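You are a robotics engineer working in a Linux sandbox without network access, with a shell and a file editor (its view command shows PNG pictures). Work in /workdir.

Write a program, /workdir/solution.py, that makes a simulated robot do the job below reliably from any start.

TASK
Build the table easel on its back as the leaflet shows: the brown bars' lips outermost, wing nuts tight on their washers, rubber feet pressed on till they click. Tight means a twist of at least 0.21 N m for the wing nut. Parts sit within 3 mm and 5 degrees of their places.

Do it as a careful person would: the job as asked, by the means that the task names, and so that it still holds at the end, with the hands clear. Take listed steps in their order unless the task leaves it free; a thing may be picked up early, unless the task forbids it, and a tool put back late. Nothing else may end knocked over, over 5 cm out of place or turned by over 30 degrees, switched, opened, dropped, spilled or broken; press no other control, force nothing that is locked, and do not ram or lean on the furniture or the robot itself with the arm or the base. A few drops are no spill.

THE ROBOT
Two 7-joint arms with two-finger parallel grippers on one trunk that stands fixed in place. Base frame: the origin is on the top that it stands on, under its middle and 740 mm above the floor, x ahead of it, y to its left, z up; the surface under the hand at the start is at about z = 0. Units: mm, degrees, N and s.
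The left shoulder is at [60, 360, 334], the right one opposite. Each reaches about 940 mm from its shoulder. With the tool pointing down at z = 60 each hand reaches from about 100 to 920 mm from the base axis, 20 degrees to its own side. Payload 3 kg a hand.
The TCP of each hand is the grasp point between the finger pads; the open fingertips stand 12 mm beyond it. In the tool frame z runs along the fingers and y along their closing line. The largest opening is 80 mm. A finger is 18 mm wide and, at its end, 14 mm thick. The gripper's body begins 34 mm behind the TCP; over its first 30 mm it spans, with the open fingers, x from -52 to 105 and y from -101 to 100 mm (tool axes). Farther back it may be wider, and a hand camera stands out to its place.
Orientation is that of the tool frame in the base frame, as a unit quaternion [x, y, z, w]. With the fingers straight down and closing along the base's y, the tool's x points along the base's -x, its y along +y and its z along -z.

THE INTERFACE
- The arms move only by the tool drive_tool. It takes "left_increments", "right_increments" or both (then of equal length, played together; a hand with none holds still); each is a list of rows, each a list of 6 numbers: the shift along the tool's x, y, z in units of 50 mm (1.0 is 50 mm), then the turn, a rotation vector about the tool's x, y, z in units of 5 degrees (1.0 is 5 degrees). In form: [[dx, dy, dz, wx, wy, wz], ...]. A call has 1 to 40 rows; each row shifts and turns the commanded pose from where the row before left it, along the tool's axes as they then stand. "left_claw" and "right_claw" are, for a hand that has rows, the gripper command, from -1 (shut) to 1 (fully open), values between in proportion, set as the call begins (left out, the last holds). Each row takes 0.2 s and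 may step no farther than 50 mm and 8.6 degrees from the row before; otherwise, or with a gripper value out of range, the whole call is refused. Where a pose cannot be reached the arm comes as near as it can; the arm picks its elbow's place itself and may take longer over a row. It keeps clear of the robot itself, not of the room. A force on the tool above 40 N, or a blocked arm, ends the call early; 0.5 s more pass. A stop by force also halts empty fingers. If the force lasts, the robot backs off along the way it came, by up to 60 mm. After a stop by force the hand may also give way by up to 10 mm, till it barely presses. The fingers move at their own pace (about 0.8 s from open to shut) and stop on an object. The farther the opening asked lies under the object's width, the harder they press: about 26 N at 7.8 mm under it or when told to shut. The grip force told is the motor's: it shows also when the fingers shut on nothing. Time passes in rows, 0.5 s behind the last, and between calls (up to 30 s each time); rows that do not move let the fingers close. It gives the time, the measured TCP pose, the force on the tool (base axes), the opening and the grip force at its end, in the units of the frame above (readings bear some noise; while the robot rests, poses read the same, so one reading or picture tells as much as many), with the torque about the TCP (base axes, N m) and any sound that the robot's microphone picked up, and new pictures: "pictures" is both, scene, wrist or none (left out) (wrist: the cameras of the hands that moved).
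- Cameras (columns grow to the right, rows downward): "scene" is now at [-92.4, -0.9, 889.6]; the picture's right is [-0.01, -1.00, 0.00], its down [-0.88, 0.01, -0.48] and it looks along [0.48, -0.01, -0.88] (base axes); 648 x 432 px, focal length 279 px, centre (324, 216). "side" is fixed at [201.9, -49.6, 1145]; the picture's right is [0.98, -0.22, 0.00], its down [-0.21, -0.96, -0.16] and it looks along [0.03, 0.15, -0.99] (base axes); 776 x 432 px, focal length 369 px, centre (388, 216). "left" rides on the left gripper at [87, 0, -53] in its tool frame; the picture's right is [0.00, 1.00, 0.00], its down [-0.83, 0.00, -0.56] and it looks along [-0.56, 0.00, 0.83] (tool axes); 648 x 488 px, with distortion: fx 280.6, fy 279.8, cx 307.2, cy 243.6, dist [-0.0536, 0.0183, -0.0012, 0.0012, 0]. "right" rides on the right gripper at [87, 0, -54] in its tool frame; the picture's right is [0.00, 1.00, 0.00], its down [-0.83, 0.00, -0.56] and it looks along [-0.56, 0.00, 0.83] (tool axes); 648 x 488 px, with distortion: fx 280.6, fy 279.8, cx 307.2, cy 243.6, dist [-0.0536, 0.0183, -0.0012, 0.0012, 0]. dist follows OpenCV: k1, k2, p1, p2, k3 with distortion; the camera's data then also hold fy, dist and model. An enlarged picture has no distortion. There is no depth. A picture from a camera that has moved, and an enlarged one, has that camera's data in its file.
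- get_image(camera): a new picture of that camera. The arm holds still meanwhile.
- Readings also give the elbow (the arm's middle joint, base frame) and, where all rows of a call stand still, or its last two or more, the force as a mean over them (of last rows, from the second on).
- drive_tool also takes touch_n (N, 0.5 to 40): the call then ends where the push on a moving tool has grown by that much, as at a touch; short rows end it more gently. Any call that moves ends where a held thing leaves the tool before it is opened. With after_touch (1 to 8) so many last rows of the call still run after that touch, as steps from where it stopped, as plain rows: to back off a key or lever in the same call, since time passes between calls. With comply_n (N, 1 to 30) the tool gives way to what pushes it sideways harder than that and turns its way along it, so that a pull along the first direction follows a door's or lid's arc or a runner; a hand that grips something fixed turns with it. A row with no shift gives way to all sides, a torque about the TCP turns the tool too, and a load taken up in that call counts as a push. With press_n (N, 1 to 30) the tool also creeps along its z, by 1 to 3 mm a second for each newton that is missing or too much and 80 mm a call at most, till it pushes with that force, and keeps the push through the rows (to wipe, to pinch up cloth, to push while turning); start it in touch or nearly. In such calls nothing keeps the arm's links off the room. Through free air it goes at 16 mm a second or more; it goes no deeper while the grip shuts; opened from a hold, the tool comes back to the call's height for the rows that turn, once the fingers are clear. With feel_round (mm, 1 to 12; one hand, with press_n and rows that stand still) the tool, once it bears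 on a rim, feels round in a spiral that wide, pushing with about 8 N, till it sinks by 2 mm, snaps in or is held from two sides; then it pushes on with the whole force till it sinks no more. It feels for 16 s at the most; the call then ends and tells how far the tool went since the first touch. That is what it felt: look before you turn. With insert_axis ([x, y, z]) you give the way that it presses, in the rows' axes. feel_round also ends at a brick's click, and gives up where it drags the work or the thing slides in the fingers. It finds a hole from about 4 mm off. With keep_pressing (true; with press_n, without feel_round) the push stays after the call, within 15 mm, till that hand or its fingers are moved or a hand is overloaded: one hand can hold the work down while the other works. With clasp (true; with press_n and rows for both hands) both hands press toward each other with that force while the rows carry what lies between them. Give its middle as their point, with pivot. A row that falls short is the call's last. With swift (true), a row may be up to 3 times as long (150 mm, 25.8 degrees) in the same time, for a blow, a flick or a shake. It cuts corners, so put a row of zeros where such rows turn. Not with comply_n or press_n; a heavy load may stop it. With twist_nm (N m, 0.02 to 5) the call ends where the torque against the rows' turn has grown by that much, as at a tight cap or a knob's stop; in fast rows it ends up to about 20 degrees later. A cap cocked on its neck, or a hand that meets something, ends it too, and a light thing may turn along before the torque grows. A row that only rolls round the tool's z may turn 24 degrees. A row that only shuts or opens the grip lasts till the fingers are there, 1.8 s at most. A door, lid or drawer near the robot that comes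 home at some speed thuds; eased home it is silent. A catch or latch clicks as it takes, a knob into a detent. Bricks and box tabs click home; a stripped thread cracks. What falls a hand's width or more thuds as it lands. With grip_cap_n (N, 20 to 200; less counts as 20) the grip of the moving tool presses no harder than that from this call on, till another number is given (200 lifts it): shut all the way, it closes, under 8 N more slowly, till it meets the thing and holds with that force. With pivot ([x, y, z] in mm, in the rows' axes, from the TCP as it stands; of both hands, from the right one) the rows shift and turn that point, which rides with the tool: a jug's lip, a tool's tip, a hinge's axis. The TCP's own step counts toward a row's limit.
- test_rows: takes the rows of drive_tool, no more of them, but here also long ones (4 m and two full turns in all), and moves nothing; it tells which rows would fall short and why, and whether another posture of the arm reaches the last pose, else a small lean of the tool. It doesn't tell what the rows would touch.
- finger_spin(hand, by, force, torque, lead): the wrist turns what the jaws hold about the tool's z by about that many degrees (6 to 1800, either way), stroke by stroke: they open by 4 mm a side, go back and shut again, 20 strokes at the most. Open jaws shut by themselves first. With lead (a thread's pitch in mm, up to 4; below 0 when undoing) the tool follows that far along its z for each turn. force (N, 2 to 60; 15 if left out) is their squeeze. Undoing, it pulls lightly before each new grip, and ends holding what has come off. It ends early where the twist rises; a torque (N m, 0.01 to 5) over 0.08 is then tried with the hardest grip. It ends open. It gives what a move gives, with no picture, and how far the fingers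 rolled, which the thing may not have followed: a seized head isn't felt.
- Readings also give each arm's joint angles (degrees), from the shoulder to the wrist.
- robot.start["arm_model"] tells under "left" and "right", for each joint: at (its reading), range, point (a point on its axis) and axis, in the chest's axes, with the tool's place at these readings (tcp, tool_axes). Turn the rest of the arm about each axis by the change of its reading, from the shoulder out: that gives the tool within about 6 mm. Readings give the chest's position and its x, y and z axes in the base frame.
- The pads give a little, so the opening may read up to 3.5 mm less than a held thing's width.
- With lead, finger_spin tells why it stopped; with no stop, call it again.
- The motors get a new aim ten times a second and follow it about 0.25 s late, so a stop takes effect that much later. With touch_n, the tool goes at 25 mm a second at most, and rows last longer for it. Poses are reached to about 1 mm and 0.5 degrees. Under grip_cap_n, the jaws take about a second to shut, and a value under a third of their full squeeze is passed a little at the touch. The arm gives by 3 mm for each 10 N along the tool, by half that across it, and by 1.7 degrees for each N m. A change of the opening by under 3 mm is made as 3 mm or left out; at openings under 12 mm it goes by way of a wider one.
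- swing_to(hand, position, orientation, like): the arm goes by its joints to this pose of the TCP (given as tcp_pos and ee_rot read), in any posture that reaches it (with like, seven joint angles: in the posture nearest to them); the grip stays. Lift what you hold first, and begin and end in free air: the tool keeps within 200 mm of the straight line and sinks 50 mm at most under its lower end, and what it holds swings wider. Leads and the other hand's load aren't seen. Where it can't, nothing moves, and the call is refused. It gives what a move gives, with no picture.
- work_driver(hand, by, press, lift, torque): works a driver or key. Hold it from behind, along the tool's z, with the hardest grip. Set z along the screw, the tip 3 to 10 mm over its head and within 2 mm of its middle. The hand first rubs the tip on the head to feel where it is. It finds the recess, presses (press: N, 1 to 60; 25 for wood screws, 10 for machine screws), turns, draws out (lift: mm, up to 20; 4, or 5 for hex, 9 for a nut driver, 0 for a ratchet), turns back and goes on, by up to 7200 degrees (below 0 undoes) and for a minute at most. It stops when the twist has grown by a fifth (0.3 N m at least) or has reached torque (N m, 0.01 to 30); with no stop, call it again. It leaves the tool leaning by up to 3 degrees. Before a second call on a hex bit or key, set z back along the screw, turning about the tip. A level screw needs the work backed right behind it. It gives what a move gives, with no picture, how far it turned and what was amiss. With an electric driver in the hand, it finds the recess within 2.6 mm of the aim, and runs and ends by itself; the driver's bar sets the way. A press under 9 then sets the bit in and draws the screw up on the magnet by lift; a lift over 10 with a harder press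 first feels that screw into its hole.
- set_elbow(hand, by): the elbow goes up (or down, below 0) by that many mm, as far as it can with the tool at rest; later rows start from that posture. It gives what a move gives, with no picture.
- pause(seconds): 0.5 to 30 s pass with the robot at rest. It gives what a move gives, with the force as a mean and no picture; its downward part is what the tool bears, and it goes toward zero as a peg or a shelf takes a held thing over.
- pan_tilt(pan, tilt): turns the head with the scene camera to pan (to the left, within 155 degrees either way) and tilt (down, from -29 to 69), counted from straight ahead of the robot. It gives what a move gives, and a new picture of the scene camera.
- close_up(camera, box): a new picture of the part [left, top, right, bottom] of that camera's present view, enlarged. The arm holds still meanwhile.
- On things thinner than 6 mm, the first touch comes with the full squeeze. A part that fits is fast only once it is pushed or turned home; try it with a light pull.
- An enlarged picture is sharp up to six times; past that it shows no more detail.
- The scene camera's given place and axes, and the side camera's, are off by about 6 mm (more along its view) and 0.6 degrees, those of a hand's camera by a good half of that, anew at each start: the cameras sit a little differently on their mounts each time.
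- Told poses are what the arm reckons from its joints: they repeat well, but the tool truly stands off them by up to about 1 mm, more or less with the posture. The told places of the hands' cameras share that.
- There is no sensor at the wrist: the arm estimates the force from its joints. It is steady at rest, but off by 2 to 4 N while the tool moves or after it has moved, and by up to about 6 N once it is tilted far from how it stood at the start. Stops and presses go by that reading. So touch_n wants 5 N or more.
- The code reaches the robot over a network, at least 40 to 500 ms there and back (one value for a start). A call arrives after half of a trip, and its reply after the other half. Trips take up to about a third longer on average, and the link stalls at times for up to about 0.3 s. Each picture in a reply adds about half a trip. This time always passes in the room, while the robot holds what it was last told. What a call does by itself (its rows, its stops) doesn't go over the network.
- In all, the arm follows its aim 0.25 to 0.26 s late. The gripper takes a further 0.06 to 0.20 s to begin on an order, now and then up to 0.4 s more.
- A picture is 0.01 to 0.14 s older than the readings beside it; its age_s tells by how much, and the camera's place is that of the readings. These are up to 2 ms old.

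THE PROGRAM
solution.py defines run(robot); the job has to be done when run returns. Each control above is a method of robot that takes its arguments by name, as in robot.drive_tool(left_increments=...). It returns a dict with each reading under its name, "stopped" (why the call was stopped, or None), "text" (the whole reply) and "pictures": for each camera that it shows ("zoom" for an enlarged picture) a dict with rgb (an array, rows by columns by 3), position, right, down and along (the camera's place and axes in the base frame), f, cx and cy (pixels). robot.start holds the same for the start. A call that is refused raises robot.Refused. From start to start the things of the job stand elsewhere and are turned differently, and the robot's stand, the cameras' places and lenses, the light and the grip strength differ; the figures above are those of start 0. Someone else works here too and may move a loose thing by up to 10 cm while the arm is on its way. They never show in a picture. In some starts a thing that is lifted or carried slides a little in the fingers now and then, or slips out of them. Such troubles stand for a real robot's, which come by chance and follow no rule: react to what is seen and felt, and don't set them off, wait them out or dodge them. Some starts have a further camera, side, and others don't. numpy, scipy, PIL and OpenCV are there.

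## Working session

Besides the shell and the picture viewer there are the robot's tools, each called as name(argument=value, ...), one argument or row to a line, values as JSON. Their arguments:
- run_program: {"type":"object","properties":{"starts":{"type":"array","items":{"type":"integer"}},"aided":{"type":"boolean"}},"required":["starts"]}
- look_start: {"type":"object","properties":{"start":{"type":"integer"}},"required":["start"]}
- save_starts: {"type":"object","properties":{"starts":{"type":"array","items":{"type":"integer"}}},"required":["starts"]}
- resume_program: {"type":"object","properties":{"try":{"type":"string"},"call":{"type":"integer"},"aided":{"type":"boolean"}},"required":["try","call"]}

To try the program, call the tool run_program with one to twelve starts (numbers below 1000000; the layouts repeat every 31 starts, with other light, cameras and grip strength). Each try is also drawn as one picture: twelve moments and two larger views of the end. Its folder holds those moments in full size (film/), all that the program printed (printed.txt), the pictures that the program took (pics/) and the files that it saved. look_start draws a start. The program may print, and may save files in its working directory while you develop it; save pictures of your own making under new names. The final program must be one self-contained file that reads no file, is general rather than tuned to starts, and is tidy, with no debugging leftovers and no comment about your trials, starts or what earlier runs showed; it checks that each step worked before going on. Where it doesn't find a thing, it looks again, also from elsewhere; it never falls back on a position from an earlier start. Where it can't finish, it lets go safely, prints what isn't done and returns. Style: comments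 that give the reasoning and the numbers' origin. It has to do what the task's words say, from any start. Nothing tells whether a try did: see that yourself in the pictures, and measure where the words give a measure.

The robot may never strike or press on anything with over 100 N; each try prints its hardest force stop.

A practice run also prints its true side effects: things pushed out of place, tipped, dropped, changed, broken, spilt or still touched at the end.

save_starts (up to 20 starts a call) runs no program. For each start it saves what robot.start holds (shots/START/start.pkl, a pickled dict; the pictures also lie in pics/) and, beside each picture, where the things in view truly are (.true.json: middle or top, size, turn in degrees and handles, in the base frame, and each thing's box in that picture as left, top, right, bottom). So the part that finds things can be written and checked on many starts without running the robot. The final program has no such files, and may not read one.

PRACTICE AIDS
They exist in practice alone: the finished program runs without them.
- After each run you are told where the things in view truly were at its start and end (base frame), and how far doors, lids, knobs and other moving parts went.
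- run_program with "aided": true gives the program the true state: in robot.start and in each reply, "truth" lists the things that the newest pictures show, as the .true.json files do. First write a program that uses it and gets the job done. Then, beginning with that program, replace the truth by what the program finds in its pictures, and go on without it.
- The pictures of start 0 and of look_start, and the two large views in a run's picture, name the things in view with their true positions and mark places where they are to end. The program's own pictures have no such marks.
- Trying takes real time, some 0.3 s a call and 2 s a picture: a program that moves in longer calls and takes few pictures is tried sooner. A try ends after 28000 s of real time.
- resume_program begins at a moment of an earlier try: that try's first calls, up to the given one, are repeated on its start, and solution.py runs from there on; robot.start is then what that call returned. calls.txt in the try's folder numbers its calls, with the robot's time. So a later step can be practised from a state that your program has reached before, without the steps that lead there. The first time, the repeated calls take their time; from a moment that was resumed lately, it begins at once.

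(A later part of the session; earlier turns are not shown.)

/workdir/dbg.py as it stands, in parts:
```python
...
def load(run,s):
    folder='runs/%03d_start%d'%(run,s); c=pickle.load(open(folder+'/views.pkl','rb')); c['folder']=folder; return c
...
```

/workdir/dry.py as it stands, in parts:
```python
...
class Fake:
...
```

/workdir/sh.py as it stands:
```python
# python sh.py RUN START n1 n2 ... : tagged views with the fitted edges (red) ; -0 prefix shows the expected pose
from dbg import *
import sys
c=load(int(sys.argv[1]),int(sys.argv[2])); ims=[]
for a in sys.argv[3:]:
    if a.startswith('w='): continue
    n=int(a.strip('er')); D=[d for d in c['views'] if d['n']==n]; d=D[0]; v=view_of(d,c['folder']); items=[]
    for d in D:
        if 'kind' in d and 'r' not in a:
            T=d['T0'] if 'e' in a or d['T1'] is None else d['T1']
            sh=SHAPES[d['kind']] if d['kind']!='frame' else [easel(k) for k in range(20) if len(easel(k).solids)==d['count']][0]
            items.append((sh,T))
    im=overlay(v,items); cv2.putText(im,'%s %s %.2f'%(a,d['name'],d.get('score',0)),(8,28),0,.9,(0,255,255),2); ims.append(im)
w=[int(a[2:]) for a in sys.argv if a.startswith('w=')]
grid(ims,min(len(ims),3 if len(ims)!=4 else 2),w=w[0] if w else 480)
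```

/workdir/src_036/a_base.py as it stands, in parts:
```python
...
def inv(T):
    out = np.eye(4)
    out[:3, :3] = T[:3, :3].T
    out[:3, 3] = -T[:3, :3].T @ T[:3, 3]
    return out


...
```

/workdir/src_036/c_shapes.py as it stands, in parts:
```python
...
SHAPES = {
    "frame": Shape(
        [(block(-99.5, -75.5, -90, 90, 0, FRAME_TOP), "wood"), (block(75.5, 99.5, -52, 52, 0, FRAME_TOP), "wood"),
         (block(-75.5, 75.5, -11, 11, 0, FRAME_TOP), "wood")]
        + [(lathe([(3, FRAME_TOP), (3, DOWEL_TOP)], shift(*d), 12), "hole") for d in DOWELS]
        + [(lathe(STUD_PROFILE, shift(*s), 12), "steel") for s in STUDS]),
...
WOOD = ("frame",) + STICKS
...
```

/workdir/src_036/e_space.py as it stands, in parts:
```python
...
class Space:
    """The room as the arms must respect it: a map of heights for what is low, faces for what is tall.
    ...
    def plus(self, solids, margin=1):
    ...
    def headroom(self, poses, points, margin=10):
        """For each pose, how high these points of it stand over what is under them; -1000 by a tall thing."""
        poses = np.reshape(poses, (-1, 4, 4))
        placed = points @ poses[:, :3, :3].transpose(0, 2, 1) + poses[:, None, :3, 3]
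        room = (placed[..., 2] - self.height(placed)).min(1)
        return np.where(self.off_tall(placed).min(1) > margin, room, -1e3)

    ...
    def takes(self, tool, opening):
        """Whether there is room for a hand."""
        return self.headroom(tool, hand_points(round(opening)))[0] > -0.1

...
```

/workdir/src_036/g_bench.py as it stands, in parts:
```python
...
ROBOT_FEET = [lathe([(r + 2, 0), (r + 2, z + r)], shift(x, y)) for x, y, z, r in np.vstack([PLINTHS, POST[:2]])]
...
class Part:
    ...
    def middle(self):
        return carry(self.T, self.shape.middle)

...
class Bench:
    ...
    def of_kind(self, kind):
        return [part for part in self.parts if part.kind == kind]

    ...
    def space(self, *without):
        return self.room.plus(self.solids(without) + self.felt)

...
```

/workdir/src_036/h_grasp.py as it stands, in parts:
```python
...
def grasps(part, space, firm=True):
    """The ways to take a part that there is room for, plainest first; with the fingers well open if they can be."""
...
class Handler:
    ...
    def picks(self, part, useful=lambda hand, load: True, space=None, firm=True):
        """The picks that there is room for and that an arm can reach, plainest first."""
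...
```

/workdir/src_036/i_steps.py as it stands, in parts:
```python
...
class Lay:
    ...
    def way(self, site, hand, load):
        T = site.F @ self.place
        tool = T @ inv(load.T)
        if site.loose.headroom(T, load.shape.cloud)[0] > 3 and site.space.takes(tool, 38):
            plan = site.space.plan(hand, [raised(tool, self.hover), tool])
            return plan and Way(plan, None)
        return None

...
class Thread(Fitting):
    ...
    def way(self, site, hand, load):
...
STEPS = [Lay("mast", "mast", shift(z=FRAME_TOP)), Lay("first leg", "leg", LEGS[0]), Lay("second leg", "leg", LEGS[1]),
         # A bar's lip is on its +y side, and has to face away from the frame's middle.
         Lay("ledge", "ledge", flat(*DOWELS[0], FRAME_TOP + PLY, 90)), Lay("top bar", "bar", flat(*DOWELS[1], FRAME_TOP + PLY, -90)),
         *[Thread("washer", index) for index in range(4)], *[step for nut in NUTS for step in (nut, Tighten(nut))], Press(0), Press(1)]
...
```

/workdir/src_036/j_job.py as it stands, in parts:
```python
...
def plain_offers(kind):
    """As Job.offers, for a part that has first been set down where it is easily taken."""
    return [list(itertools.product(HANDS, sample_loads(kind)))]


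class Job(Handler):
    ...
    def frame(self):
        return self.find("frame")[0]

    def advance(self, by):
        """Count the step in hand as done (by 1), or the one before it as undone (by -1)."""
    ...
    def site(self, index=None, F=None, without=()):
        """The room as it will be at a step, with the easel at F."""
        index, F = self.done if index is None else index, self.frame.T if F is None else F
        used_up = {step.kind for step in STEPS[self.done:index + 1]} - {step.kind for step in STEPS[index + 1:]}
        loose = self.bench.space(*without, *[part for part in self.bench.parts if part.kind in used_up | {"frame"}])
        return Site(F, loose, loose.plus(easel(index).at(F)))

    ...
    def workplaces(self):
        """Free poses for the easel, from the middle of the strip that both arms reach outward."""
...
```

```bash
cd /workdir && ./lg 036 255 60 170 170 | grep -v "seen \['\(washer\|nut\|foot\|board\)" | head -40; echo; ./lg 036 277 985 1045 170; ./sp 036 277 1025 1042 300
```

```text
60 80 in hand frame [-0.35 -0.05 -0.79 -0.33 0.26 0.11] 0.78
66 91 set down frame [1.19 0.25 -1.21]
70 96 locate frame 0.90 [1.1 0.24 -0]
70 96 fetch mast left [228.41 525.08 6] costs 2.7 0.2 3.1
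75 103 locate mast 0.98 [-0.94 -0.11 -0]
79 109 grip 19.1 16.5 23.5 [-0.35 0.52 -0.5]
81 110 in hand mast [1.01 -0.11 0.1 0.01 -0.16 0.16] 1.00
88 126 in hand mast [-0.06 0.01 -0.02 0.04 0.05 -0.03] 1.00
88 126 locate frame 0.78 [0.12 0.44 0]
94 135 begun -5.27 0
96 136 in hand mast [-0.08 -0.01 0.04 0.03 0.29 0.06] 1.00
97 138 left to go 0.32
99 139 in hand mast [0.08 -0.01 0.14 0.01 -0.15 -0.02] 1.00
104 145 laid mast [-0.24 0.4 0.17 -0 0.11 -0.08] 0.7 0.90
104 145 STEP first leg
104 145 fetch first leg right [293.38 368.45 6] costs 0.4 2.7 0.2
111 160 locate leg 0.91 [-0.02 -0.74 0]
115 166 grip 0.0 14.5 21.5 [1.24 -0.56 -0.5]
115 166 TROUBLE the fingers did not close on the part as they should
125 182 seen ['leg'] [340 464 10] 75 leg 0.88 0 [364.37 467.64 0] 0
126 182 seen ['leg'] [234 317 10] 63 leg 0.85 0 [236.34 315.85 0] 0
127 182 STEP first leg
127 182 fetch first leg right [211.63 322.16 6] costs 1.2 0.9 0.3
135 205 locate leg 0.63 [-0.12 -0.92 0]
135 205 seen ['leg'] [212 322 6] 15 leg 0.71 0 [236.22 314.97 0] 0
139 211 grip 17.2 14.5 21.5 [0.45 -0.58 0.05]
141 212 in hand leg [-1.38 -0.06 -0.32 -0.04 0.16 0.08] 0.84
149 223 in hand leg [0.77 0.83 -0.17 -0.02 -0.14 -0.48] 0.13
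149 223 TROUBLE the first leg has slid too far in the fingers
155 234 set down leg [0.69 0.06 0.54]
159 239 locate leg 0.98 [0.79 0.47 0]
159 239 STEP first leg
159 239 TROUBLE no place was found for the easel
159 239 STEP first leg
159 239 TROUBLE no place was found for the easel
159 239 STEP first leg
159 239 TROUBLE no place was found for the easel
159 239 STEP first leg
159 239 TROUBLE no place was found for the easel
159 239 STEP first leg

985 1593 grip 13.6 12.5 19.5 [1.08 -0.09 0]
991 1605 set down foot [-0.01 -0.04 -0.6]
995 1609 seen ['foot'] [444 -76 10] 15 foot 0.97 0 [444.08 -76.69 0] 0
995 1609 fetch foot 2 right [444.08 -76.69 10] costs 0.9 0.1 0.6
1000 1618 seen ['foot'] [444 -77 10] 15 foot 0.96 0 [445.68 -76.27 0] 0
1004 1623 grip 13.6 12.5 19.5 [-0.38 0.07 -0.7]
1009 1632 in hand foot [-0.08 -0.03 0 -0.09 -0.06 0] 1.00
1017 1641 locate frame 0.70 [1.28 0.8 0]
1020 1646 grip 17.2 15 22 [-0.15 -0.24 -0.1]
1024 1650 peg [1.41 0.66 0 0 0 0] 0.98
1028 1656 short 2.62
1029 1657 push 1.2 2.31 False
1030 1658 push 0.1 6.59 False
1031 1659 push -1.0 8.62 False
1032 1660 push -2.3 11.33 False
1033 1661 push -2.9 15.00 False
1034 1662 push -5.0 17.76 True
1038 1667 TROUBLE the left arm fell short or met something
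1042 1672 STEP foot 2
1043 1673 TROUBLE the left arm fell short or met something
1043 1673 STEP foot 2
1044 1674 TROUBLE the left arm fell short or met something
1044 1674 STEP foot 2
1045 1675 TROUBLE the left arm fell short or met something
1045 1675 STEP foot 2
1025 1651.5 {right: 3x} | r p[451,13.4,19.4] F[0.5,2.5,-1.8] M[-0.5,0.15,-0.03] o16.6 q[51,60,-20,78,33,99,8] 
1026 1652.7 {right: 3x} | r p[451,13.4,19.4] F[0.5,2.5,-1.9] M[-0.51,0.17,-0.03] o16.6 q[51,60,-20,78,33,99,8] 
1027 1654.0 {right: 3x} | r p[450.5,14.5,19.4] F[0.5,2.9,-2] M[-0.44,0.18,0.01] o16.6 q[51,60,-20,78,33,99,8] 
1028 1656.0 {touch_n: 6,right: 7x} | r p[437.4,11.3,19.8] F[1.1,2.3,-2.1] M[-0.41,0.21,0.01] o16.6 q[52,58,-20,82,33,97,8] 
1029 1657.0 {right: 2x} | r p[436,11,19.6] F[3.4,2.6,-0.6] M[-0.45,0.22,0.1] o16.6 q[53,58,-21,83,34,98,7] 
1030 1658.0 {right: 2x} | r p[435,10.6,20] F[7.7,3,-0.3] M[-0.32,0.39,-0.01] o16.6 q[53,58,-21,83,34,97,7] 
1031 1659.1 {right: 2x} | r p[433.9,10.3,19.7] F[9.6,3.8,-1.3] M[-0.5,0.32,-0.1] o16.6 q[54,58,-21,84,34,97,7] 
1032 1660.1 {right: 2x} | r p[432.8,9.5,19.9] F[12.2,4.6,-3.1] M[-0.46,0.12,0.05] o16.6 q[54,57,-21,84,34,97,7] 
1033 1661.1 {right: 2x} | r p[432.2,9,20.4] F[15.8,5.3,-3.5] M[-0.35,0.22,0.05] o16.6 q[54,57,-21,85,34,96,7] 
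1034 1662.1 {right: 2x} | r p[430.1,8.9,20.7] F[18.3,6.8,-3.8] M[-0.54,0.33,0.12] o16.6 q[54,57,-21,85,34,96,7]  / heard: snap
1035 1663.6 {right_claw: -0.24,right: 1x} | r p[422.9,8.1,19.6] F[0.9,2.7,-0.9] M[-0.37,-0.03,-0.03] o30.6 q[54,56,-21,87,34,96,7] 
1036 1665.0 {right: 4x} | r p[451.2,15,17.5] F[0.4,2.8,-1.5] M[-0.55,0.07,0.13] o30.6 q[51,61,-20,77,34,100,8] 
1037 1666.0 {left_claw: -0.22,left: 1x} | l p[237.5,-32.2,24.7] F[-2.3,0.8,0.3] M[0.15,-0.37,0.12] o31.3 q[58,22,5,148,-11,10,86] 
1038 1667.2 {left: 3x} | l p[237.6,-31.9,73] F[-2.5,2.7,0.2] M[-0.23,-0.37,-0.03] o31.3 q[55,13,9,150,-7,17,83] left hand out of reach,approached as far as the arm can: row 3 (row 3: the arm would meet the other arm; short by 11.0 mm and 0.0 degrees) / 
1039 1668.2 {left_claw: -0.02,left: 1x} | l p[237.6,-31.9,72.8] F[-2.7,2.5,0.2] M[-0.2,-0.4,-0.04] o39.1 q[55,13,9,150,-7,17,83] 
1040 1669.1 {left: 2x} | l p[237.6,-31.9,72.8] F[-2.6,2.2,0.2] M[-0.17,-0.39,-0.04] o39.1 q[55,13,9,150,-7,17,83] left hand out of reach,approached as far as the arm can: row 1 (row 1: the arm would meet the other arm; short by 9.0 mm and 0.0 degrees) / 
1041 1670.1 {right_claw: -0.03,right: 1x} | r p[451.3,15,17.8] F[0.3,2.8,-1.4] M[-0.55,0.03,0.13] o38.4 q[51,61,-20,77,34,100,8] 
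1042 1672.3 {right: 8x} | r p[451.7,15.2,90.3] F[1.2,2.9,-2.2] M[-0.38,0.14,0.01] o38.4 q[52,52,-21,81,31,104,10] 
```

```bash
cd /workdir && python sh.py 36 255 141 149 159 w=520; ./sp 036 255 141 150 200
```

```text
141 212.4 close_up {camera: right,box: [0,0,648,488]} | r pNone FNone MNone oNone q[] 
142 214.8 {right: 5x} | r p[250.7,310.2,76.3] F[0.4,-0.5,-3] M[-0.17,0.17,0.08] o17.2 q[31,63,51,87,-32,53,-81] 
143 214.8 test_rows {right: 2x} | r pNone FNone MNone oNone q[] every row is in reach
144 216.9 {right: 3x} | r p[347.3,285.7,100.8] F[-0.4,1.1,-1] M[-0.15,0.06,-0.3] o17.2 q[24,63,52,82,-30,60,-90] 
145 218.7 swing_to {hand: right,position: [332.35,215.42,91.52],orientation: [0.88,-0.44,-0.14,-0.06],like: [22.73,42.54,40.46,111.74,-17.67,30.63,-58.07]} | r p[332.9,215.8,91.5] F[1,1.2,-1.4] M[-0.1
146 220.6 swing_to {hand: right,position: [378.93,65.69,99.78],orientation: [-0.62,0.77,0.11,0.14],like: [21.06,22.07,28.52,141.79,-4.84,1.37,-26.64]} | r p[378.8,65.2,99.5] F[-0.3,1,0.2] M[-0.16,0.24
147 221.6 {right: 1x} | r p[379.3,65.9,88.4] F[-0.3,0.4,-0.2] M[0.01,-0.01,0.13] o17.2 q[23,24,26,141,-6,0,-26] 
148 223.0 pause {seconds: 0.6} 
149 223.0 close_up {camera: right,box: [0,0,648,488]} | r pNone FNone MNone oNone q[] 
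150 224.8 {right: 1x} | r p[378.9,65.8,89.7] F[-0.1,0.8,-1.1] M[-0.04,0.06,0.03] o17.2 q[23,24,27,141,-6,0,-26] 
```

View /workdir/pics/a.png

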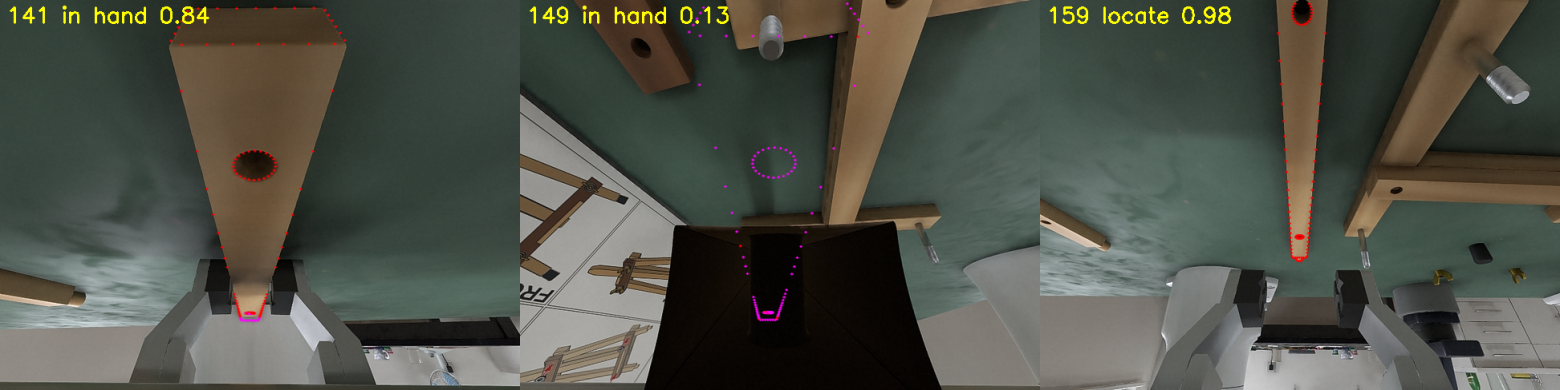

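```bash
cd /workdir && cat >> dry.py <<'EOF'
def state(run,s,upto,done):
    """The job as it stood at call upto, from the last sightings before that."""
    c=load(run,s); e=c['extra']; r=Fake(); job=Job(r); B=job.bench; B.survey=lambda: None
    B.room=Space(e['heights'].repeat(4,0).repeat(4,1),e['tall']).plus(ROBOT_FEET); B.table=e['table'].repeat(4,0).repeat(4,1)
    B.parts=[Part(k,SHAPES[k],T,sc) for k,T,sc in e['parts']]
    for _ in range(done): job.advance(1)
    last={}
    for d in c['views']:
        if d['n']<=upto and d['name'] in('locate','clue') and d.get('kind') and d['score']>0.55: last[d['kind']]=d['T1']
    job.frame.T=last['frame']
    return r,job,last
EOF
cat > t49.py <<'EOF'
from dry import *
r,job,last=state(36,255,160,1); B=job.bench
B.parts.remove(B.of_kind('mast')[0]); leg=min(B.of_kind('leg'),key=lambda p:p.middle[1]); leg.T=last['leg']
print([(p.kind,p.middle.round()) for p in B.parts if p.kind in WOOD])
step=STEPS[1]; site=job.site()
for hand,load_ in plain_offers('leg')[0]:
    T=site.F@step.place; tool=T@inv(load_.T); print(hand,site.loose.headroom(T,load_.shape.cloud),site.space.takes(tool,38),step.way(site,hand,load_) is not None)
print('picks',[len(list(job.picks(job.frame,firm=f))) for f in (True,False)],len(grasps(job.frame,B.space())))
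print('places',len(list(itertools.islice(job.workplaces(),400))))
EOF
OMP_NUM_THREADS=1 python t49.py 2>&1 | grep -v NOYAW
```

```text
[('leg', array([309., 228.,   6.])), ('leg', array([339., 465.,   6.])), ('frame', array([326.,  43.,  25.])), ('ledge', array([421., -83.,  16.])), ('bar', array([ 435., -304.,   12.]))]
left [2.] True False
left [2.] True False
right [2.] True False
right [2.] True False
picks [32, 0] 18
places 1
```

```bash
cd /workdir && ./lg 036 259 112 300 170 | grep -v "seen \['\(washer\|nut\|foot\|board\)" | head -50; ./sp 036 259 122 127 260
```

```text
113 134 laid mast [-0.09 0.05 0.59 0.03 -0.28 0.17] 1.6 0.96
113 134 STEP first leg
113 134 fetch first leg right [346.57 -152.35 6] costs 0.0 0.1 0.3
118 142 locate leg 0.92 [-1.42 -0.59 -0]
122 147 grip 17.2 14.5 21.5 [0.17 0.6 0.1]
124 148 in hand leg [-0.46 0.05 0.29 -0 0.1 -0.02] 1.00
125 150 TROUBLE a part slipped out of the fingers
132 156 seen ['leg'] [442 -204 10] 75 leg 0.9 0 [466.83 -204.65 0] 0
133 156 seen ['leg'] [347 -169 10] 76 leg 0.88 90 [370.84 -161.81 9] -86
134 156 STEP first leg
134 156 fetch first leg right [441.36 -205.83 6] costs 0.0 0.0 0.3
139 164 locate leg 0.96 [0.25 -0.59 0]
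143 169 grip 17.2 14.5 21.5 [-0 0.05 -0.6]
145 170 in hand leg [-0.01 0.02 0.32 0.02 -0.05 0.1] 1.00
153 180 in hand leg [-0.08 0.02 -0.09 0 0.05 -0] 0.95
153 180 locate frame 0.93 [-1.38 0.27 0]
157 183 begun -5.37 0
159 184 in hand leg [-0 -0.01 0.03 -0 -0.01 -0.01] 0.98
160 188 left to go 0.42
162 189 in hand leg [-0.29 -0.03 0.16 0 -0.11 -0.03] 0.70
167 194 laid first leg [-0.58 0.58 0.76 0 0.31 0.07] 1.8 0.89
167 194 STEP second leg
167 194 move topple leg left [345.78 -169.46 9] 90.0
174 209 locate leg 0.95 [-0.14 -0.96 0]
186 228 seen ['leg'] [345 -147 10] 76 leg 0.77 90 [333.34 -155 9] 92
188 228 move topple leg left [358.63 -148.18 9] 90.0
195 242 locate leg 0.80 [1.86 -0.89 0]
207 260 seen ['leg'] [346 -170 10] 76 leg 0.86 90 [370.99 -163.13 9] -91
208 260 move topple leg left [345.42 -168.83 9] 90.0
215 275 locate leg 0.95 [-0.17 -0.79 0]
227 294 seen ['leg'] [347 -150 10] 76 leg 0.76 90 [322.06 -154.13 9] 89
229 294 move topple leg left [347.7 -148.8 9] 90.0
236 308 locate leg 0.80 [6.85 -1.1 0]
248 328 seen ['leg'] [347 -170 10] 76 leg 0.86 90 [371.36 -163.32 9] -91
250 328 move topple leg left [345.75 -168.84 9] 90.0
257 342 locate leg 0.95 [-0.25 -0.82 0]
269 361 seen ['leg'] [348 -149 10] 76 leg 0.78 90 [372.59 -145.05 9] -96
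271 361 move leg left [310.59 -216.06 9] 180.0 makeshift 12/0 slack 0
278 379 locate leg 0.89 [-0 -0.74 0]
282 384 grip 11.5 0.5 15.5 [-0.1 -0.08 0]
284 385 in hand leg [-0.02 1.02 0.1 -0 -0.17 -0.06] 0.98
290 397 set down leg [0.24 -0.82 1.05]
294 401 locate leg 0.91 [0.42 0.36 0]
294 401 TROUBLE no leg could be reached
122 147.1 {right_claw: -1,right: 1x} | r p[355.8,-151.9,14.1] F[2.1,-1.6,1.7] M[0.15,0.42,0.1] o17.2 q[18,21,7,156,-42,4,65] 
123 148.3 pause {seconds: 0.6} 
124 148.3 close_up {camera: right,box: [0,0,648,488]} | r pNone FNone MNone oNone q[] 
125 150.2 {right: 5x} | r p[355.4,-152.4,76.3] F[-0.3,0.2,-0.4] M[0.08,-0.15,-0.03] o0.0 q[-3,7,34,162,-16,12,44]  / stopped in row 5 (right hand): the held thing left the tool; 
126 151.4 {right: 2x} | r p[355.4,-152.8,90.4] F[-0.6,-0.6,0.6] M[0.12,-0.15,0.02] o0.0 q[-5,3,38,163,-6,15,37] 
127 151.4 test_rows {right: 4x} | r pNone FNone MNone oNone q[] every row is in reach
```

```bash
cd /workdir && python sh.py 36 259 133 174 186 195 207 294 w=480; python - <<'EOF'
import pickle
c=pickle.load(open('runs/036_start259/views.pkl','rb'))
last=None
for t in c['truth']:
    if 'leg' in t['name'] and t['centre'][1]<-130 and t['centre'][0]<420 and t['centre'][2]<15:
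        k=(tuple(round(x) for x in t['centre']),round(t['yaw']),round(t.get('tilt',0)))
        if k!=last: print(k,end=' ')
        last=k
EOF
```

```text
((345, -153, 6), 5, 90) ((345, -152, 6), -77, 90) ((345, -152, 6), -83, 90) ((345, -152, 6), -122, 90) ((346, -170, 9), 94, 90) ((345, -150, 9), 92, 90) ((345, -149, 9), 92, 90) ((346, -169, 9), 89, 90) ((346, -149, 9), 89, 90) ((346, -169, 9), 89, 90) ((347, -149, 9), 84, 90) ((335, -209, 14), -90, 91) ((336, -210, 9), -90, 90) ((336, -209, 9), -90, 90) ((336, -190, 9), -91, 90) ((335, -210, 9), -90, 90) ((336, -190, 9), -89, 90) ((336, -190, 9), -90, 90) ((336, -210, 9), -89, 90) ((337, -191, 9), -93, 90) ((335, -212, 9), -97, 90) ((337, -192, 9), -98, 90) ((337, -191, 9), -98, 90) ((334, -211, 9), -100, 90) ((338, -191, 9), -102, 90) ((333, -211, 9), -103, 90) ((338, -191, 9), -107, 90) ((332, -210, 9), -113, 90) ((331, -211, 9), -113, 90) ((294, -258, 9), 90, 90) ((293, -258, 9), 90, 90) ((294, -238, 9), 87, 90) ((294, -237, 9), 88, 90) ((293, -258, 9), 86, 90) ((294, -238, 9), 85, 90) ((293, -258, 9), 84, 90) ((295, -238, 9), 84, 90) ((292, -257, 9), 83, 90) ((295, -237, 9), 83, 90) ((293, -258, 9), 86, 90) ((295, -238, 9), 82, 90) ((295, -237, 9), 82, 90) ((292, -258, 9), 82, 90) ((295, -239, 9), 82, 90) ((298, -220, 9), 81, 90) ((294, -239, 9), 75, 90) ((264, -217, 9), -90, 90) ((264, -216, 9), -90, 90) ((264, -236, 9), -93, 90) ((264, -237, 9), -93, 90) ((264, -237, 9), -92, 90) ((327, -281, 14), -135, 90) ((327, -281, 9), -135, 90) ((312, -296, 9), -139, 90) ((311, -296, 9), -139, 90) ((326, -284, 9), -143, 90) ((309, -296, 9), -148, 90) ((327, -285, 9), -152, 90) ((308, -295, 9), -154, 90) ((290, -303, 9), -157, 90) ((290, -304, 9), -157, 90) ((290, -303, 9), -157, 90) ((306, -256, 14), -135, 90) ((306, -256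, 9), -135, 90) ((291, -270, 9), -137, 90) ((290, -271, 9), -137, 90) ((304, -257, 9), -137, 90) ((290, -270, 9), -139, 90) ((305, -257, 9), -138, 90) ((289, -270, 9), -138, 90) ((305, -256, 9), -136, 90) ((290, -269, 9), -142, 90) ((291, -269, 9), -142, 90) ((289, -264, 13), 45, 90) ((289, -264, 9), 45, 90) 
```

View /workdir/pics/a.png

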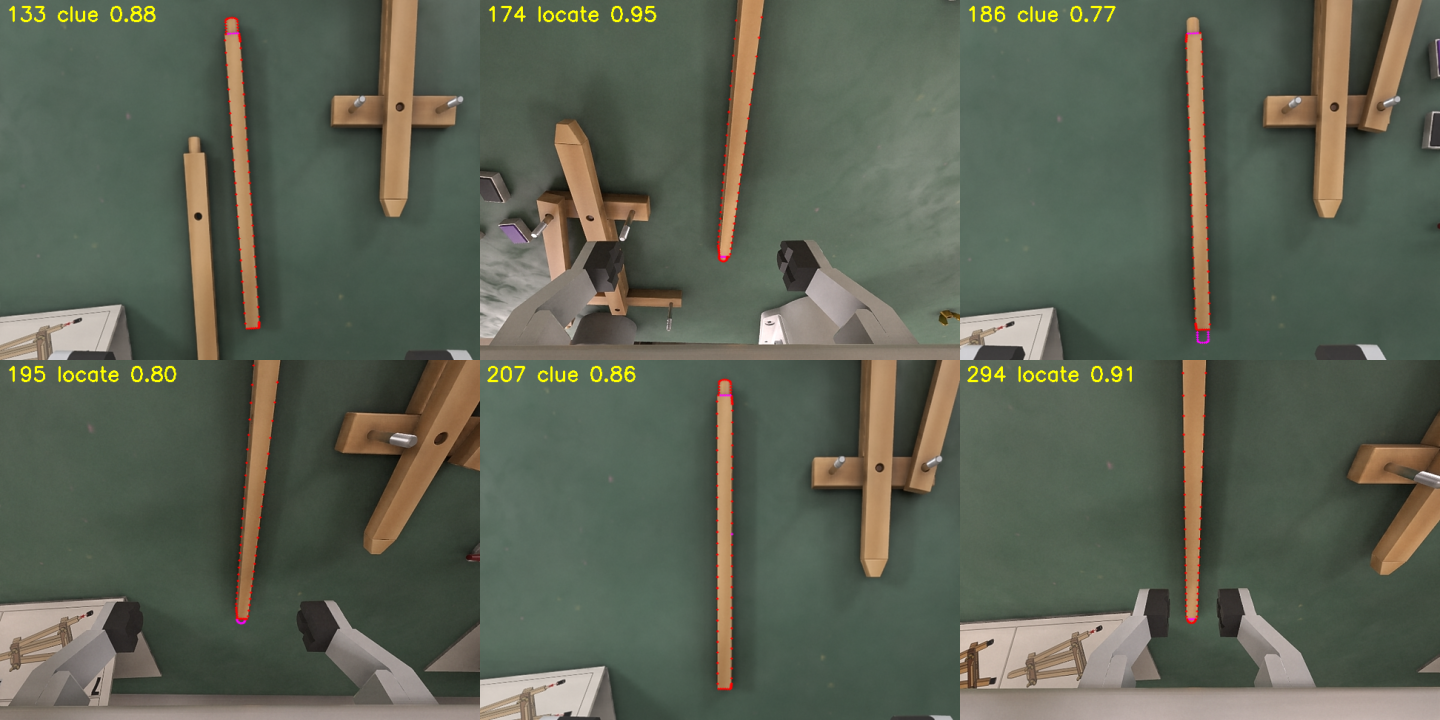

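```bash
cd /workdir && grep -c topple runs/0[23]*/log.txt | grep -v ":0"; ls ex; grep -l "def main" ex/* | tail -1 | xargs cat | head -40; for f in $(grep -l topple runs/0[23]*/log.txt | grep -v 259); do grep -A3 topple $f | cut -c1-130 | head -12; done
```

```text
runs/036_start259/log.txt:49
base.py
cap.py
e1.py
e2.py
e3.py
e4.py
e5.py
fix0.py
h.py
kin.py
log.py
p1.py
p2.py
p3.py
p4.py
p5.py
p6.py
p7.py
r1.py
sk.py
sv.py
sv2.py
sv3.py

def main(robot):
    job=Job(robot); job.bench.survey()
    note('LACKS',[k for k in KIT if job.bench.lacks(k)],[(p.kind,round(p.score,2)) for p in job.bench.parts if not p.sure])
```

```bash
cd /workdir && ./lg 036 266 140 260 150 | grep -v "seen \['\(washer\|nut\|foot\|board\)" | head -24; echo ...; ./lg 036 266 1215 1375 150 | head -40
```

```text
143 192 locate frame 0.89 [-0.43 -0.81 0]
147 198 grip 21.8 18.5 25.5 [0.78 0.24 -0.6]
149 199 in hand frame [-0.29 0.13 -0.06 0.22 -0.56 0.05] 0.97
152 203 TROUBLE a part slipped out of the fingers
161 217 seen ['frame', 'leg'] [298 -245 10] 90 leg 0.78 0 [330.3 -174.77 0] 0
162 217 seen ['frame'] [285 -298 10] 65 frame 0.61 0 [285.91 -222.63 0] 0
171 226 seen ['frame'] [284 -300 10] 65 frame 0.55 0 [269.76 -396.82 0] 0
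179 234 seen ['frame'] [282 -298 10] 67 frame 0.54 0 [283.86 -222.31 0] 0
181 234 STEP first leg
181 234 move frame left [450 0 0] 180.0 
188 252 locate frame 0.43 [-0.03 -1.76 0]
192 257 grip 21.8 18.5 25.5 [1.1 -0.12 -0]
194 259 in hand frame [2.51 -2.31 0.38 0.05 0.11 0.22] 0.45
200 270 set down frame [0.1 -0.36 -1.3]
204 274 locate frame 0.85 [5.25 -3.25 -0]
204 274 fetch first leg left [422.99 -117.31 6] costs 0.0 0.1 0.1
209 283 locate leg 0.99 [-0.82 -0.24 0]
213 288 grip 17.3 14.5 21.5 [-0.13 0.39 -1.1]
215 290 in hand leg [-0.64 0.03 0.08 0.02 -0.03 -0.02] 1.00
220 299 in hand leg [0.09 0.06 -0.17 -0.02 0.03 0.05] 0.91
220 299 locate frame 0.82 [0.28 -0.32 0]
224 303 begun -4.98 0
226 305 in hand leg [-0.06 -0.03 0.09 0 -0.01 -0.01] 0.96
227 307 left to go 21.81
...
1216 2015 locate frame 0.88 [0.76 -0.32 -0]
1216 2015 fetch foot 1 right [106.27 -530.11 10] costs 1.4 0.2 2.4
1226 2032 seen ['foot'] [106 -530 10] 15 foot 0.93 0 [106.13 -530.38 0] 0
1230 2037 grip 13.9 12.5 19.5 [0.36 -0.69 0.17]
1235 2044 TROUBLE a part slipped out of the fingers
1241 2049 seen ['foot'] [110 -456 10] 13 foot 0.93 87 [114.89 -447.88 8.05] -126
1241 2049 STEP foot 1
1241 2049 fetch foot 1 right [50.89 -722.08 10] costs 1.4 0.6 2.4
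1246 2059 seen ['foot'] [51 -722 10] 15 foot 0.98 0 [50.18 -721.82 0] 0
1250 2065 grip 13.9 12.5 19.5 [0.43 -0.35 0.27]
1264 2086 in hand foot [-0.01 -0.04 0.27 0.05 -0.23 -0] 0.74
1274 2101 locate frame 0.78 [0.01 -1.05 -0]
1277 2106 grip 17.3 15 22 [0.65 0.03 0.45]
1281 2111 peg [0 0 0 0 0 0] 0.00
1283 2115 short 2.29
1284 2116 push 0.6 0.95 False
1285 2117 push -0.8 5.91 False
1286 2119 push -1.5 8.10 False
1287 2120 push -2.5 9.69 False
1288 2121 push -3.3 13.21 False
1289 2122 push -5.4 15.86 True
1294 2129 STEP foot 2
1294 2129 move frame left [250 -40 0] 150.0 
1324 2173 locate frame 0.83 [0.66 -0.67 -0]
1328 2179 grip 21.6 18.5 25.5 [0.63 0.29 -0.1]
1330 2180 in hand frame [0.23 -0.1 -0.26 -0.5 0.45 0.19] 0.97
1336 2196 set down frame [0.49 -0.4 -0.74]
1340 2200 locate frame 0.87 [0.93 -0.49 0]
1340 2200 TROUBLE no foot could be reached
1346 2210 seen ['foot'] [110 -456 10] 15 foot 0.94 87 [115.32 -448.5 8.05] -126
1347 2210 STEP foot 2
1347 2210 TROUBLE no foot could be reached
1353 2220 seen ['foot'] [109 -456 10] 14 foot 0.95 87 [115.32 -448.49 8.05] -126
1353 2220 STEP foot 2
1353 2220 TROUBLE no foot could be reached
1359 2230 seen ['foot'] [110 -457 10] 14 foot 0.95 87 [115.29 -448.48 8.05] -126
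1359 2230 STEP foot 2
1359 2230 move frame left [250 -80 0] 150.0 
1364 2241 locate frame 0.91 [0.31 -0.93 0]
1368 2247 grip 21.6 18.5 25.5 [-0.03 -0.16 0.5]
```

```bash
cd /workdir && ./sp 036 266 1231 1236 220; python - <<'EOF'
import pickle
c=pickle.load(open('runs/036_start266/views.pkl','rb'))
last={}
for i,t in enumerate(c['truth']):
    if 'leaflet' in t['name']:
        k=(tuple(round(x/2)*2 for x in t['centre']),round(t['yaw']),round(t.get('tilt',0)))
        if k!=last.get(t['name']): print(i,len(c['truth']),t['name'],k)
        last[t['name']]=k
print(c['extra']['tall'][2:][0][:2],len(c['extra']['tall']))
EOF
grep " tent " runs/036_start266/log.txt | awk '{print $1,$4,$5,$6,$7,$8}' | head -60 | column -c 200
```

```text
1231 2038.7 {right: 5x} | r p[108.4,-534,76.4] F[0.1,-0.1,0] M[-0.08,-0.13,0.03] o13.9 q[-50,11,-16,158,-4,65,-5] 
1232 2038.7 test_rows {right: 2x} | r pNone FNone MNone oNone q[] every row is in reach
1233 2040.1 {right: 1x} | r p[108,-534.2,100.5] F[-0.6,2,-1.5] M[-0.19,-0.33,0.21] o13.9 q[-50,6,-17,159,-6,69,-4] 
1234 2041.8 swing_to {hand: right,position: [151.91,-504.46,124.7],orientation: [0.08,0.87,0.26,-0.4],like: [-37.09,1.58,-11.2,159.69,-8.49,75.7,-31.4]} | r p[152.1,-504.3,124.4] F[-0.5,0.9,0.1] M[-0.12,-0.34,0.15] o13.9
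1235 2043.7 swing_to {hand: right,position: [180.82,-470.34,150.05],orientation: [-0.28,0.82,0.29,-0.41],like: [-23.97,-2.35,-5.11,160.19,-11.48,82.1,-58.9]} | r p[181.2,-470.2,150.2] F[0.8,-0.5,-0.3] M[0.06,-0.1,0.13] o
1236 2043.7 test_rows {right: 4x} | r pNone FNone MNone oNone q[] every row is in reach
[[   0.   -1.   -0.  174.]
 [  -0.    1.    0. -594.]] 4bash: column: command not found
```

View /workdir/runs/036_start266/film.png

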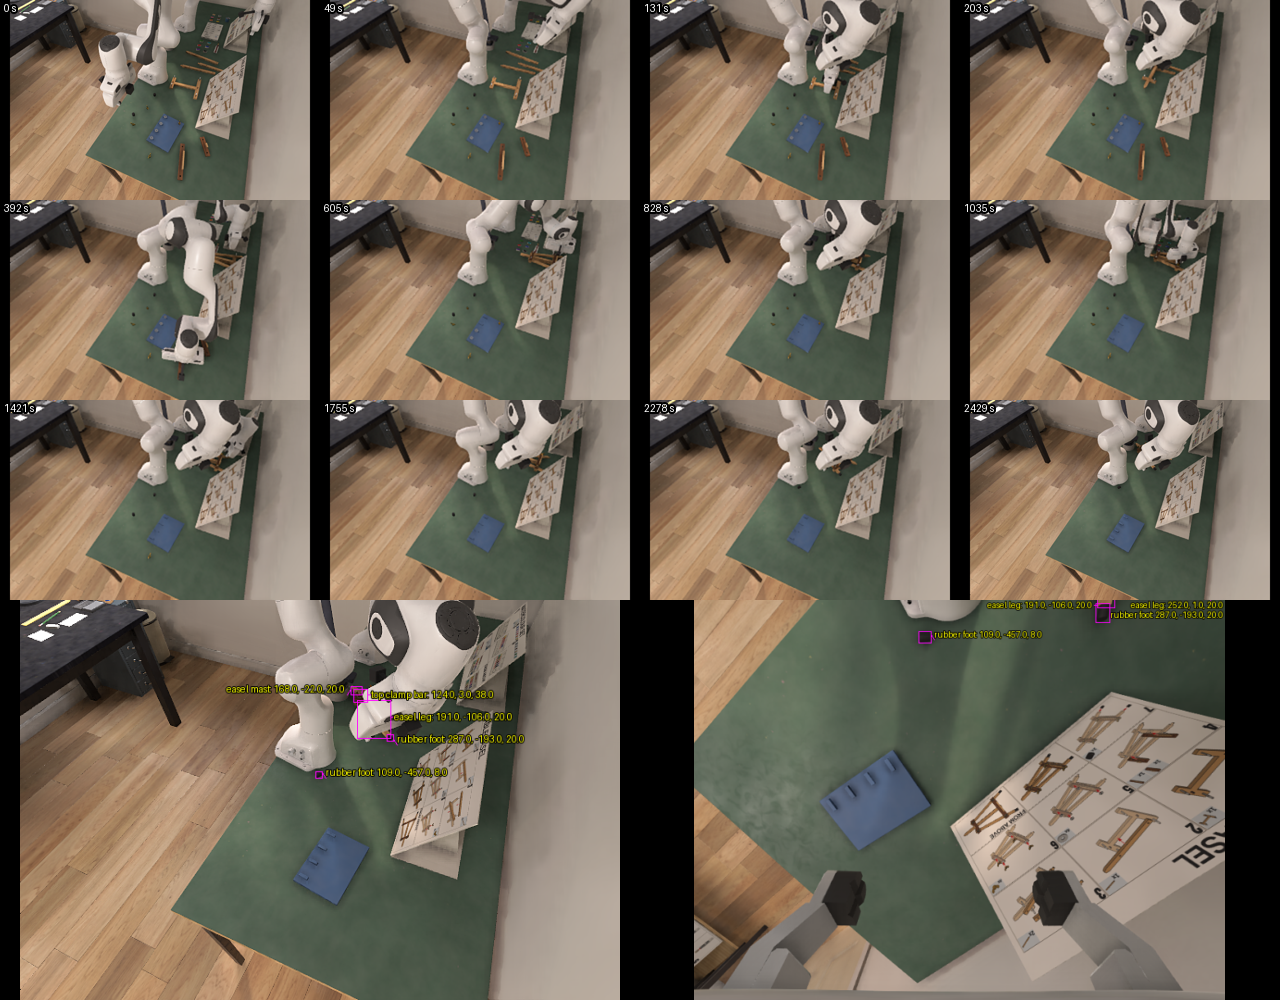

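```bash
cd /workdir && grep " tent " runs/036_start266/log.txt | awk '$4>0.66{printf "%s:%s %s %s %s %s | ", $1,$4,$5,$6,$7,$8}' | cut -c1-1500; echo; ./lg 036 266 660 960 140 | grep -v "seen \['\(board\)\|stroke\|in hand\|depth\| stud " | head -50
```

```text
57:0.96 [ 414. -448.] 0.0 | 57:0.95 [430. 384.] 0.0  | 85:0.95 [430. 384.] 0.0  | 85:0.94 [ 414. -448.] 0.0 | 181:0.95 [430. 384.] 0.0  | 181:0.92 [ 414. -448.] 0.0 | 541:0.95 [430. 384.] 0.0  | 541:0.92 [ 414. -448.] 0.0 | 686:0.95 [430. 384.] 0.0  | 686:0.92 [ 414. -448.] 0.0 | 934:0.92 [ 414. -448.] 0.0 | 934:0.9 [434. 384.] 2.0  | 1056:0.92 [ 414. -448.] 0.0 | 1056:0.82 [438. 384.] 2.0  | 1080:0.92 [ 414. -448.] 0.0 | 1080:0.82 [438. 384.] 2.0  | 1099:0.92 [ 414. -448.] 0.0 | 1099:0.82 [438. 384.] 2.0  | 1241:0.92 [ 414. -448.] 0.0 | 1241:0.82 [438. 384.] 2.0  | 1347:0.92 [ 414. -448.] 0.0 | 1347:0.82 [438. 384.] 2.0  | 1353:0.92 [ 414. -448.] 0.0 | 1353:0.82 [438. 384.] 2.0  | 1359:0.92 [ 414. -448.] 0.0 | 1359:0.82 [438. 384.] 2.0  | 1391:0.92 [ 414. -448.] 0.0 | 1391:0.82 [438. 384.] 2.0  | 1397:0.92 [ 414. -448.] 0.0 | 1397:0.82 [438. 384.] 2.0  | 1403:0.92 [ 414. -448.] 0.0 | 1403:0.82 [438. 384.] 2.0  | 1456:0.92 [ 414. -448.] 0.0 | 1456:0.82 [438. 384.] 2.0  | 1462:0.92 [ 414. -448.] 0.0 | 1462:0.82 [438. 384.] 2.0  | 1468:0.92 [ 414. -448.] 0.0 | 1468:0.82 [438. 384.] 2.0  | 1474:0.92 [ 414. -448.] 0.0 | 1474:0.82 [438. 384.] 2.0  | 1480:0.92 [ 414. -448.] 0.0 | 1480:0.82 [438. 384.] 2.0  | 

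661 918 locate frame 0.62 [-0.94 -0.16 0]
664 922 grip 19.4 15 22 [0.16 0.3 0.2]
670 933 locate frame 0.85 [0.18 0.35 0]
672 933 TROUBLE the nut 1 is off its stud
682 950 locate frame 0.71 [0.5 -0 0]
685 950 seen ['foot'] [304 59 10] 15 foot 0.65 87 [310.56 58.95 8.05] 177
686 950 seen ['nut'] [420 -189 10] 16 nut 0.91 0 [419.32 -187.01 0] 0
686 950 STEP nut 1
686 950 fetch nut 1 left [419.32 -187.01 8.85] costs 2.0 0.5 0.2
693 969 seen ['nut'] [419 -187 9] 15 nut 0.85 0 [419.47 -186.88 -0] 0
697 975 grip 11.8 8.5 15.5 [0.03 0.48 -0.25]
712 994 STEP tightening nut 1
719 1009 locate frame 0.68 [-0.16 -0.72 0]
722 1014 grip 19.4 15 22 [-0.16 0.28 -0.4]
773 1146 STEP nut 2
773 1146 fetch nut 2 right [107.58 -642.89 8.85] costs 2.0 0.5 0.5
788 1171 seen ['nut'] [108 -643 9] 15 nut 0.87 0 [107.21 -642.97 -0] 0
792 1177 grip 11.5 8.5 15.5 [0.19 -0.23 -0.45]
799 1186 locate frame 0.80 [0.57 -1.19 0]
809 1198 STEP tightening nut 2
814 1205 locate frame 0.71 [-0.02 -0.05 0]
817 1210 grip 19.4 15 22 [-0.25 0.12 -0.4]
874 1350 STEP nut 3
874 1350 fetch nut 3 right [79.43 -781.23 8.85] costs 0.0 0.4 0.8
888 1371 seen ['nut'] [79 -781 9] 15 nut 0.87 0 [78.83 -781.11 -0] 0
892 1377 grip 12.2 8.5 15.5 [0.37 -0.19 -0.3]
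911 1400 STEP tightening nut 3
923 1420 locate frame 0.70 [-2.29 0.24 0]
925 1422 TROUBLE something was in the fingers' way
934 1435 STEP tightening nut 3
939 1447 locate frame 0.68 [-0.03 -0.11 0]
942 1452 grip 17.3 15 22 [0.15 -0.05 -0.05]
```

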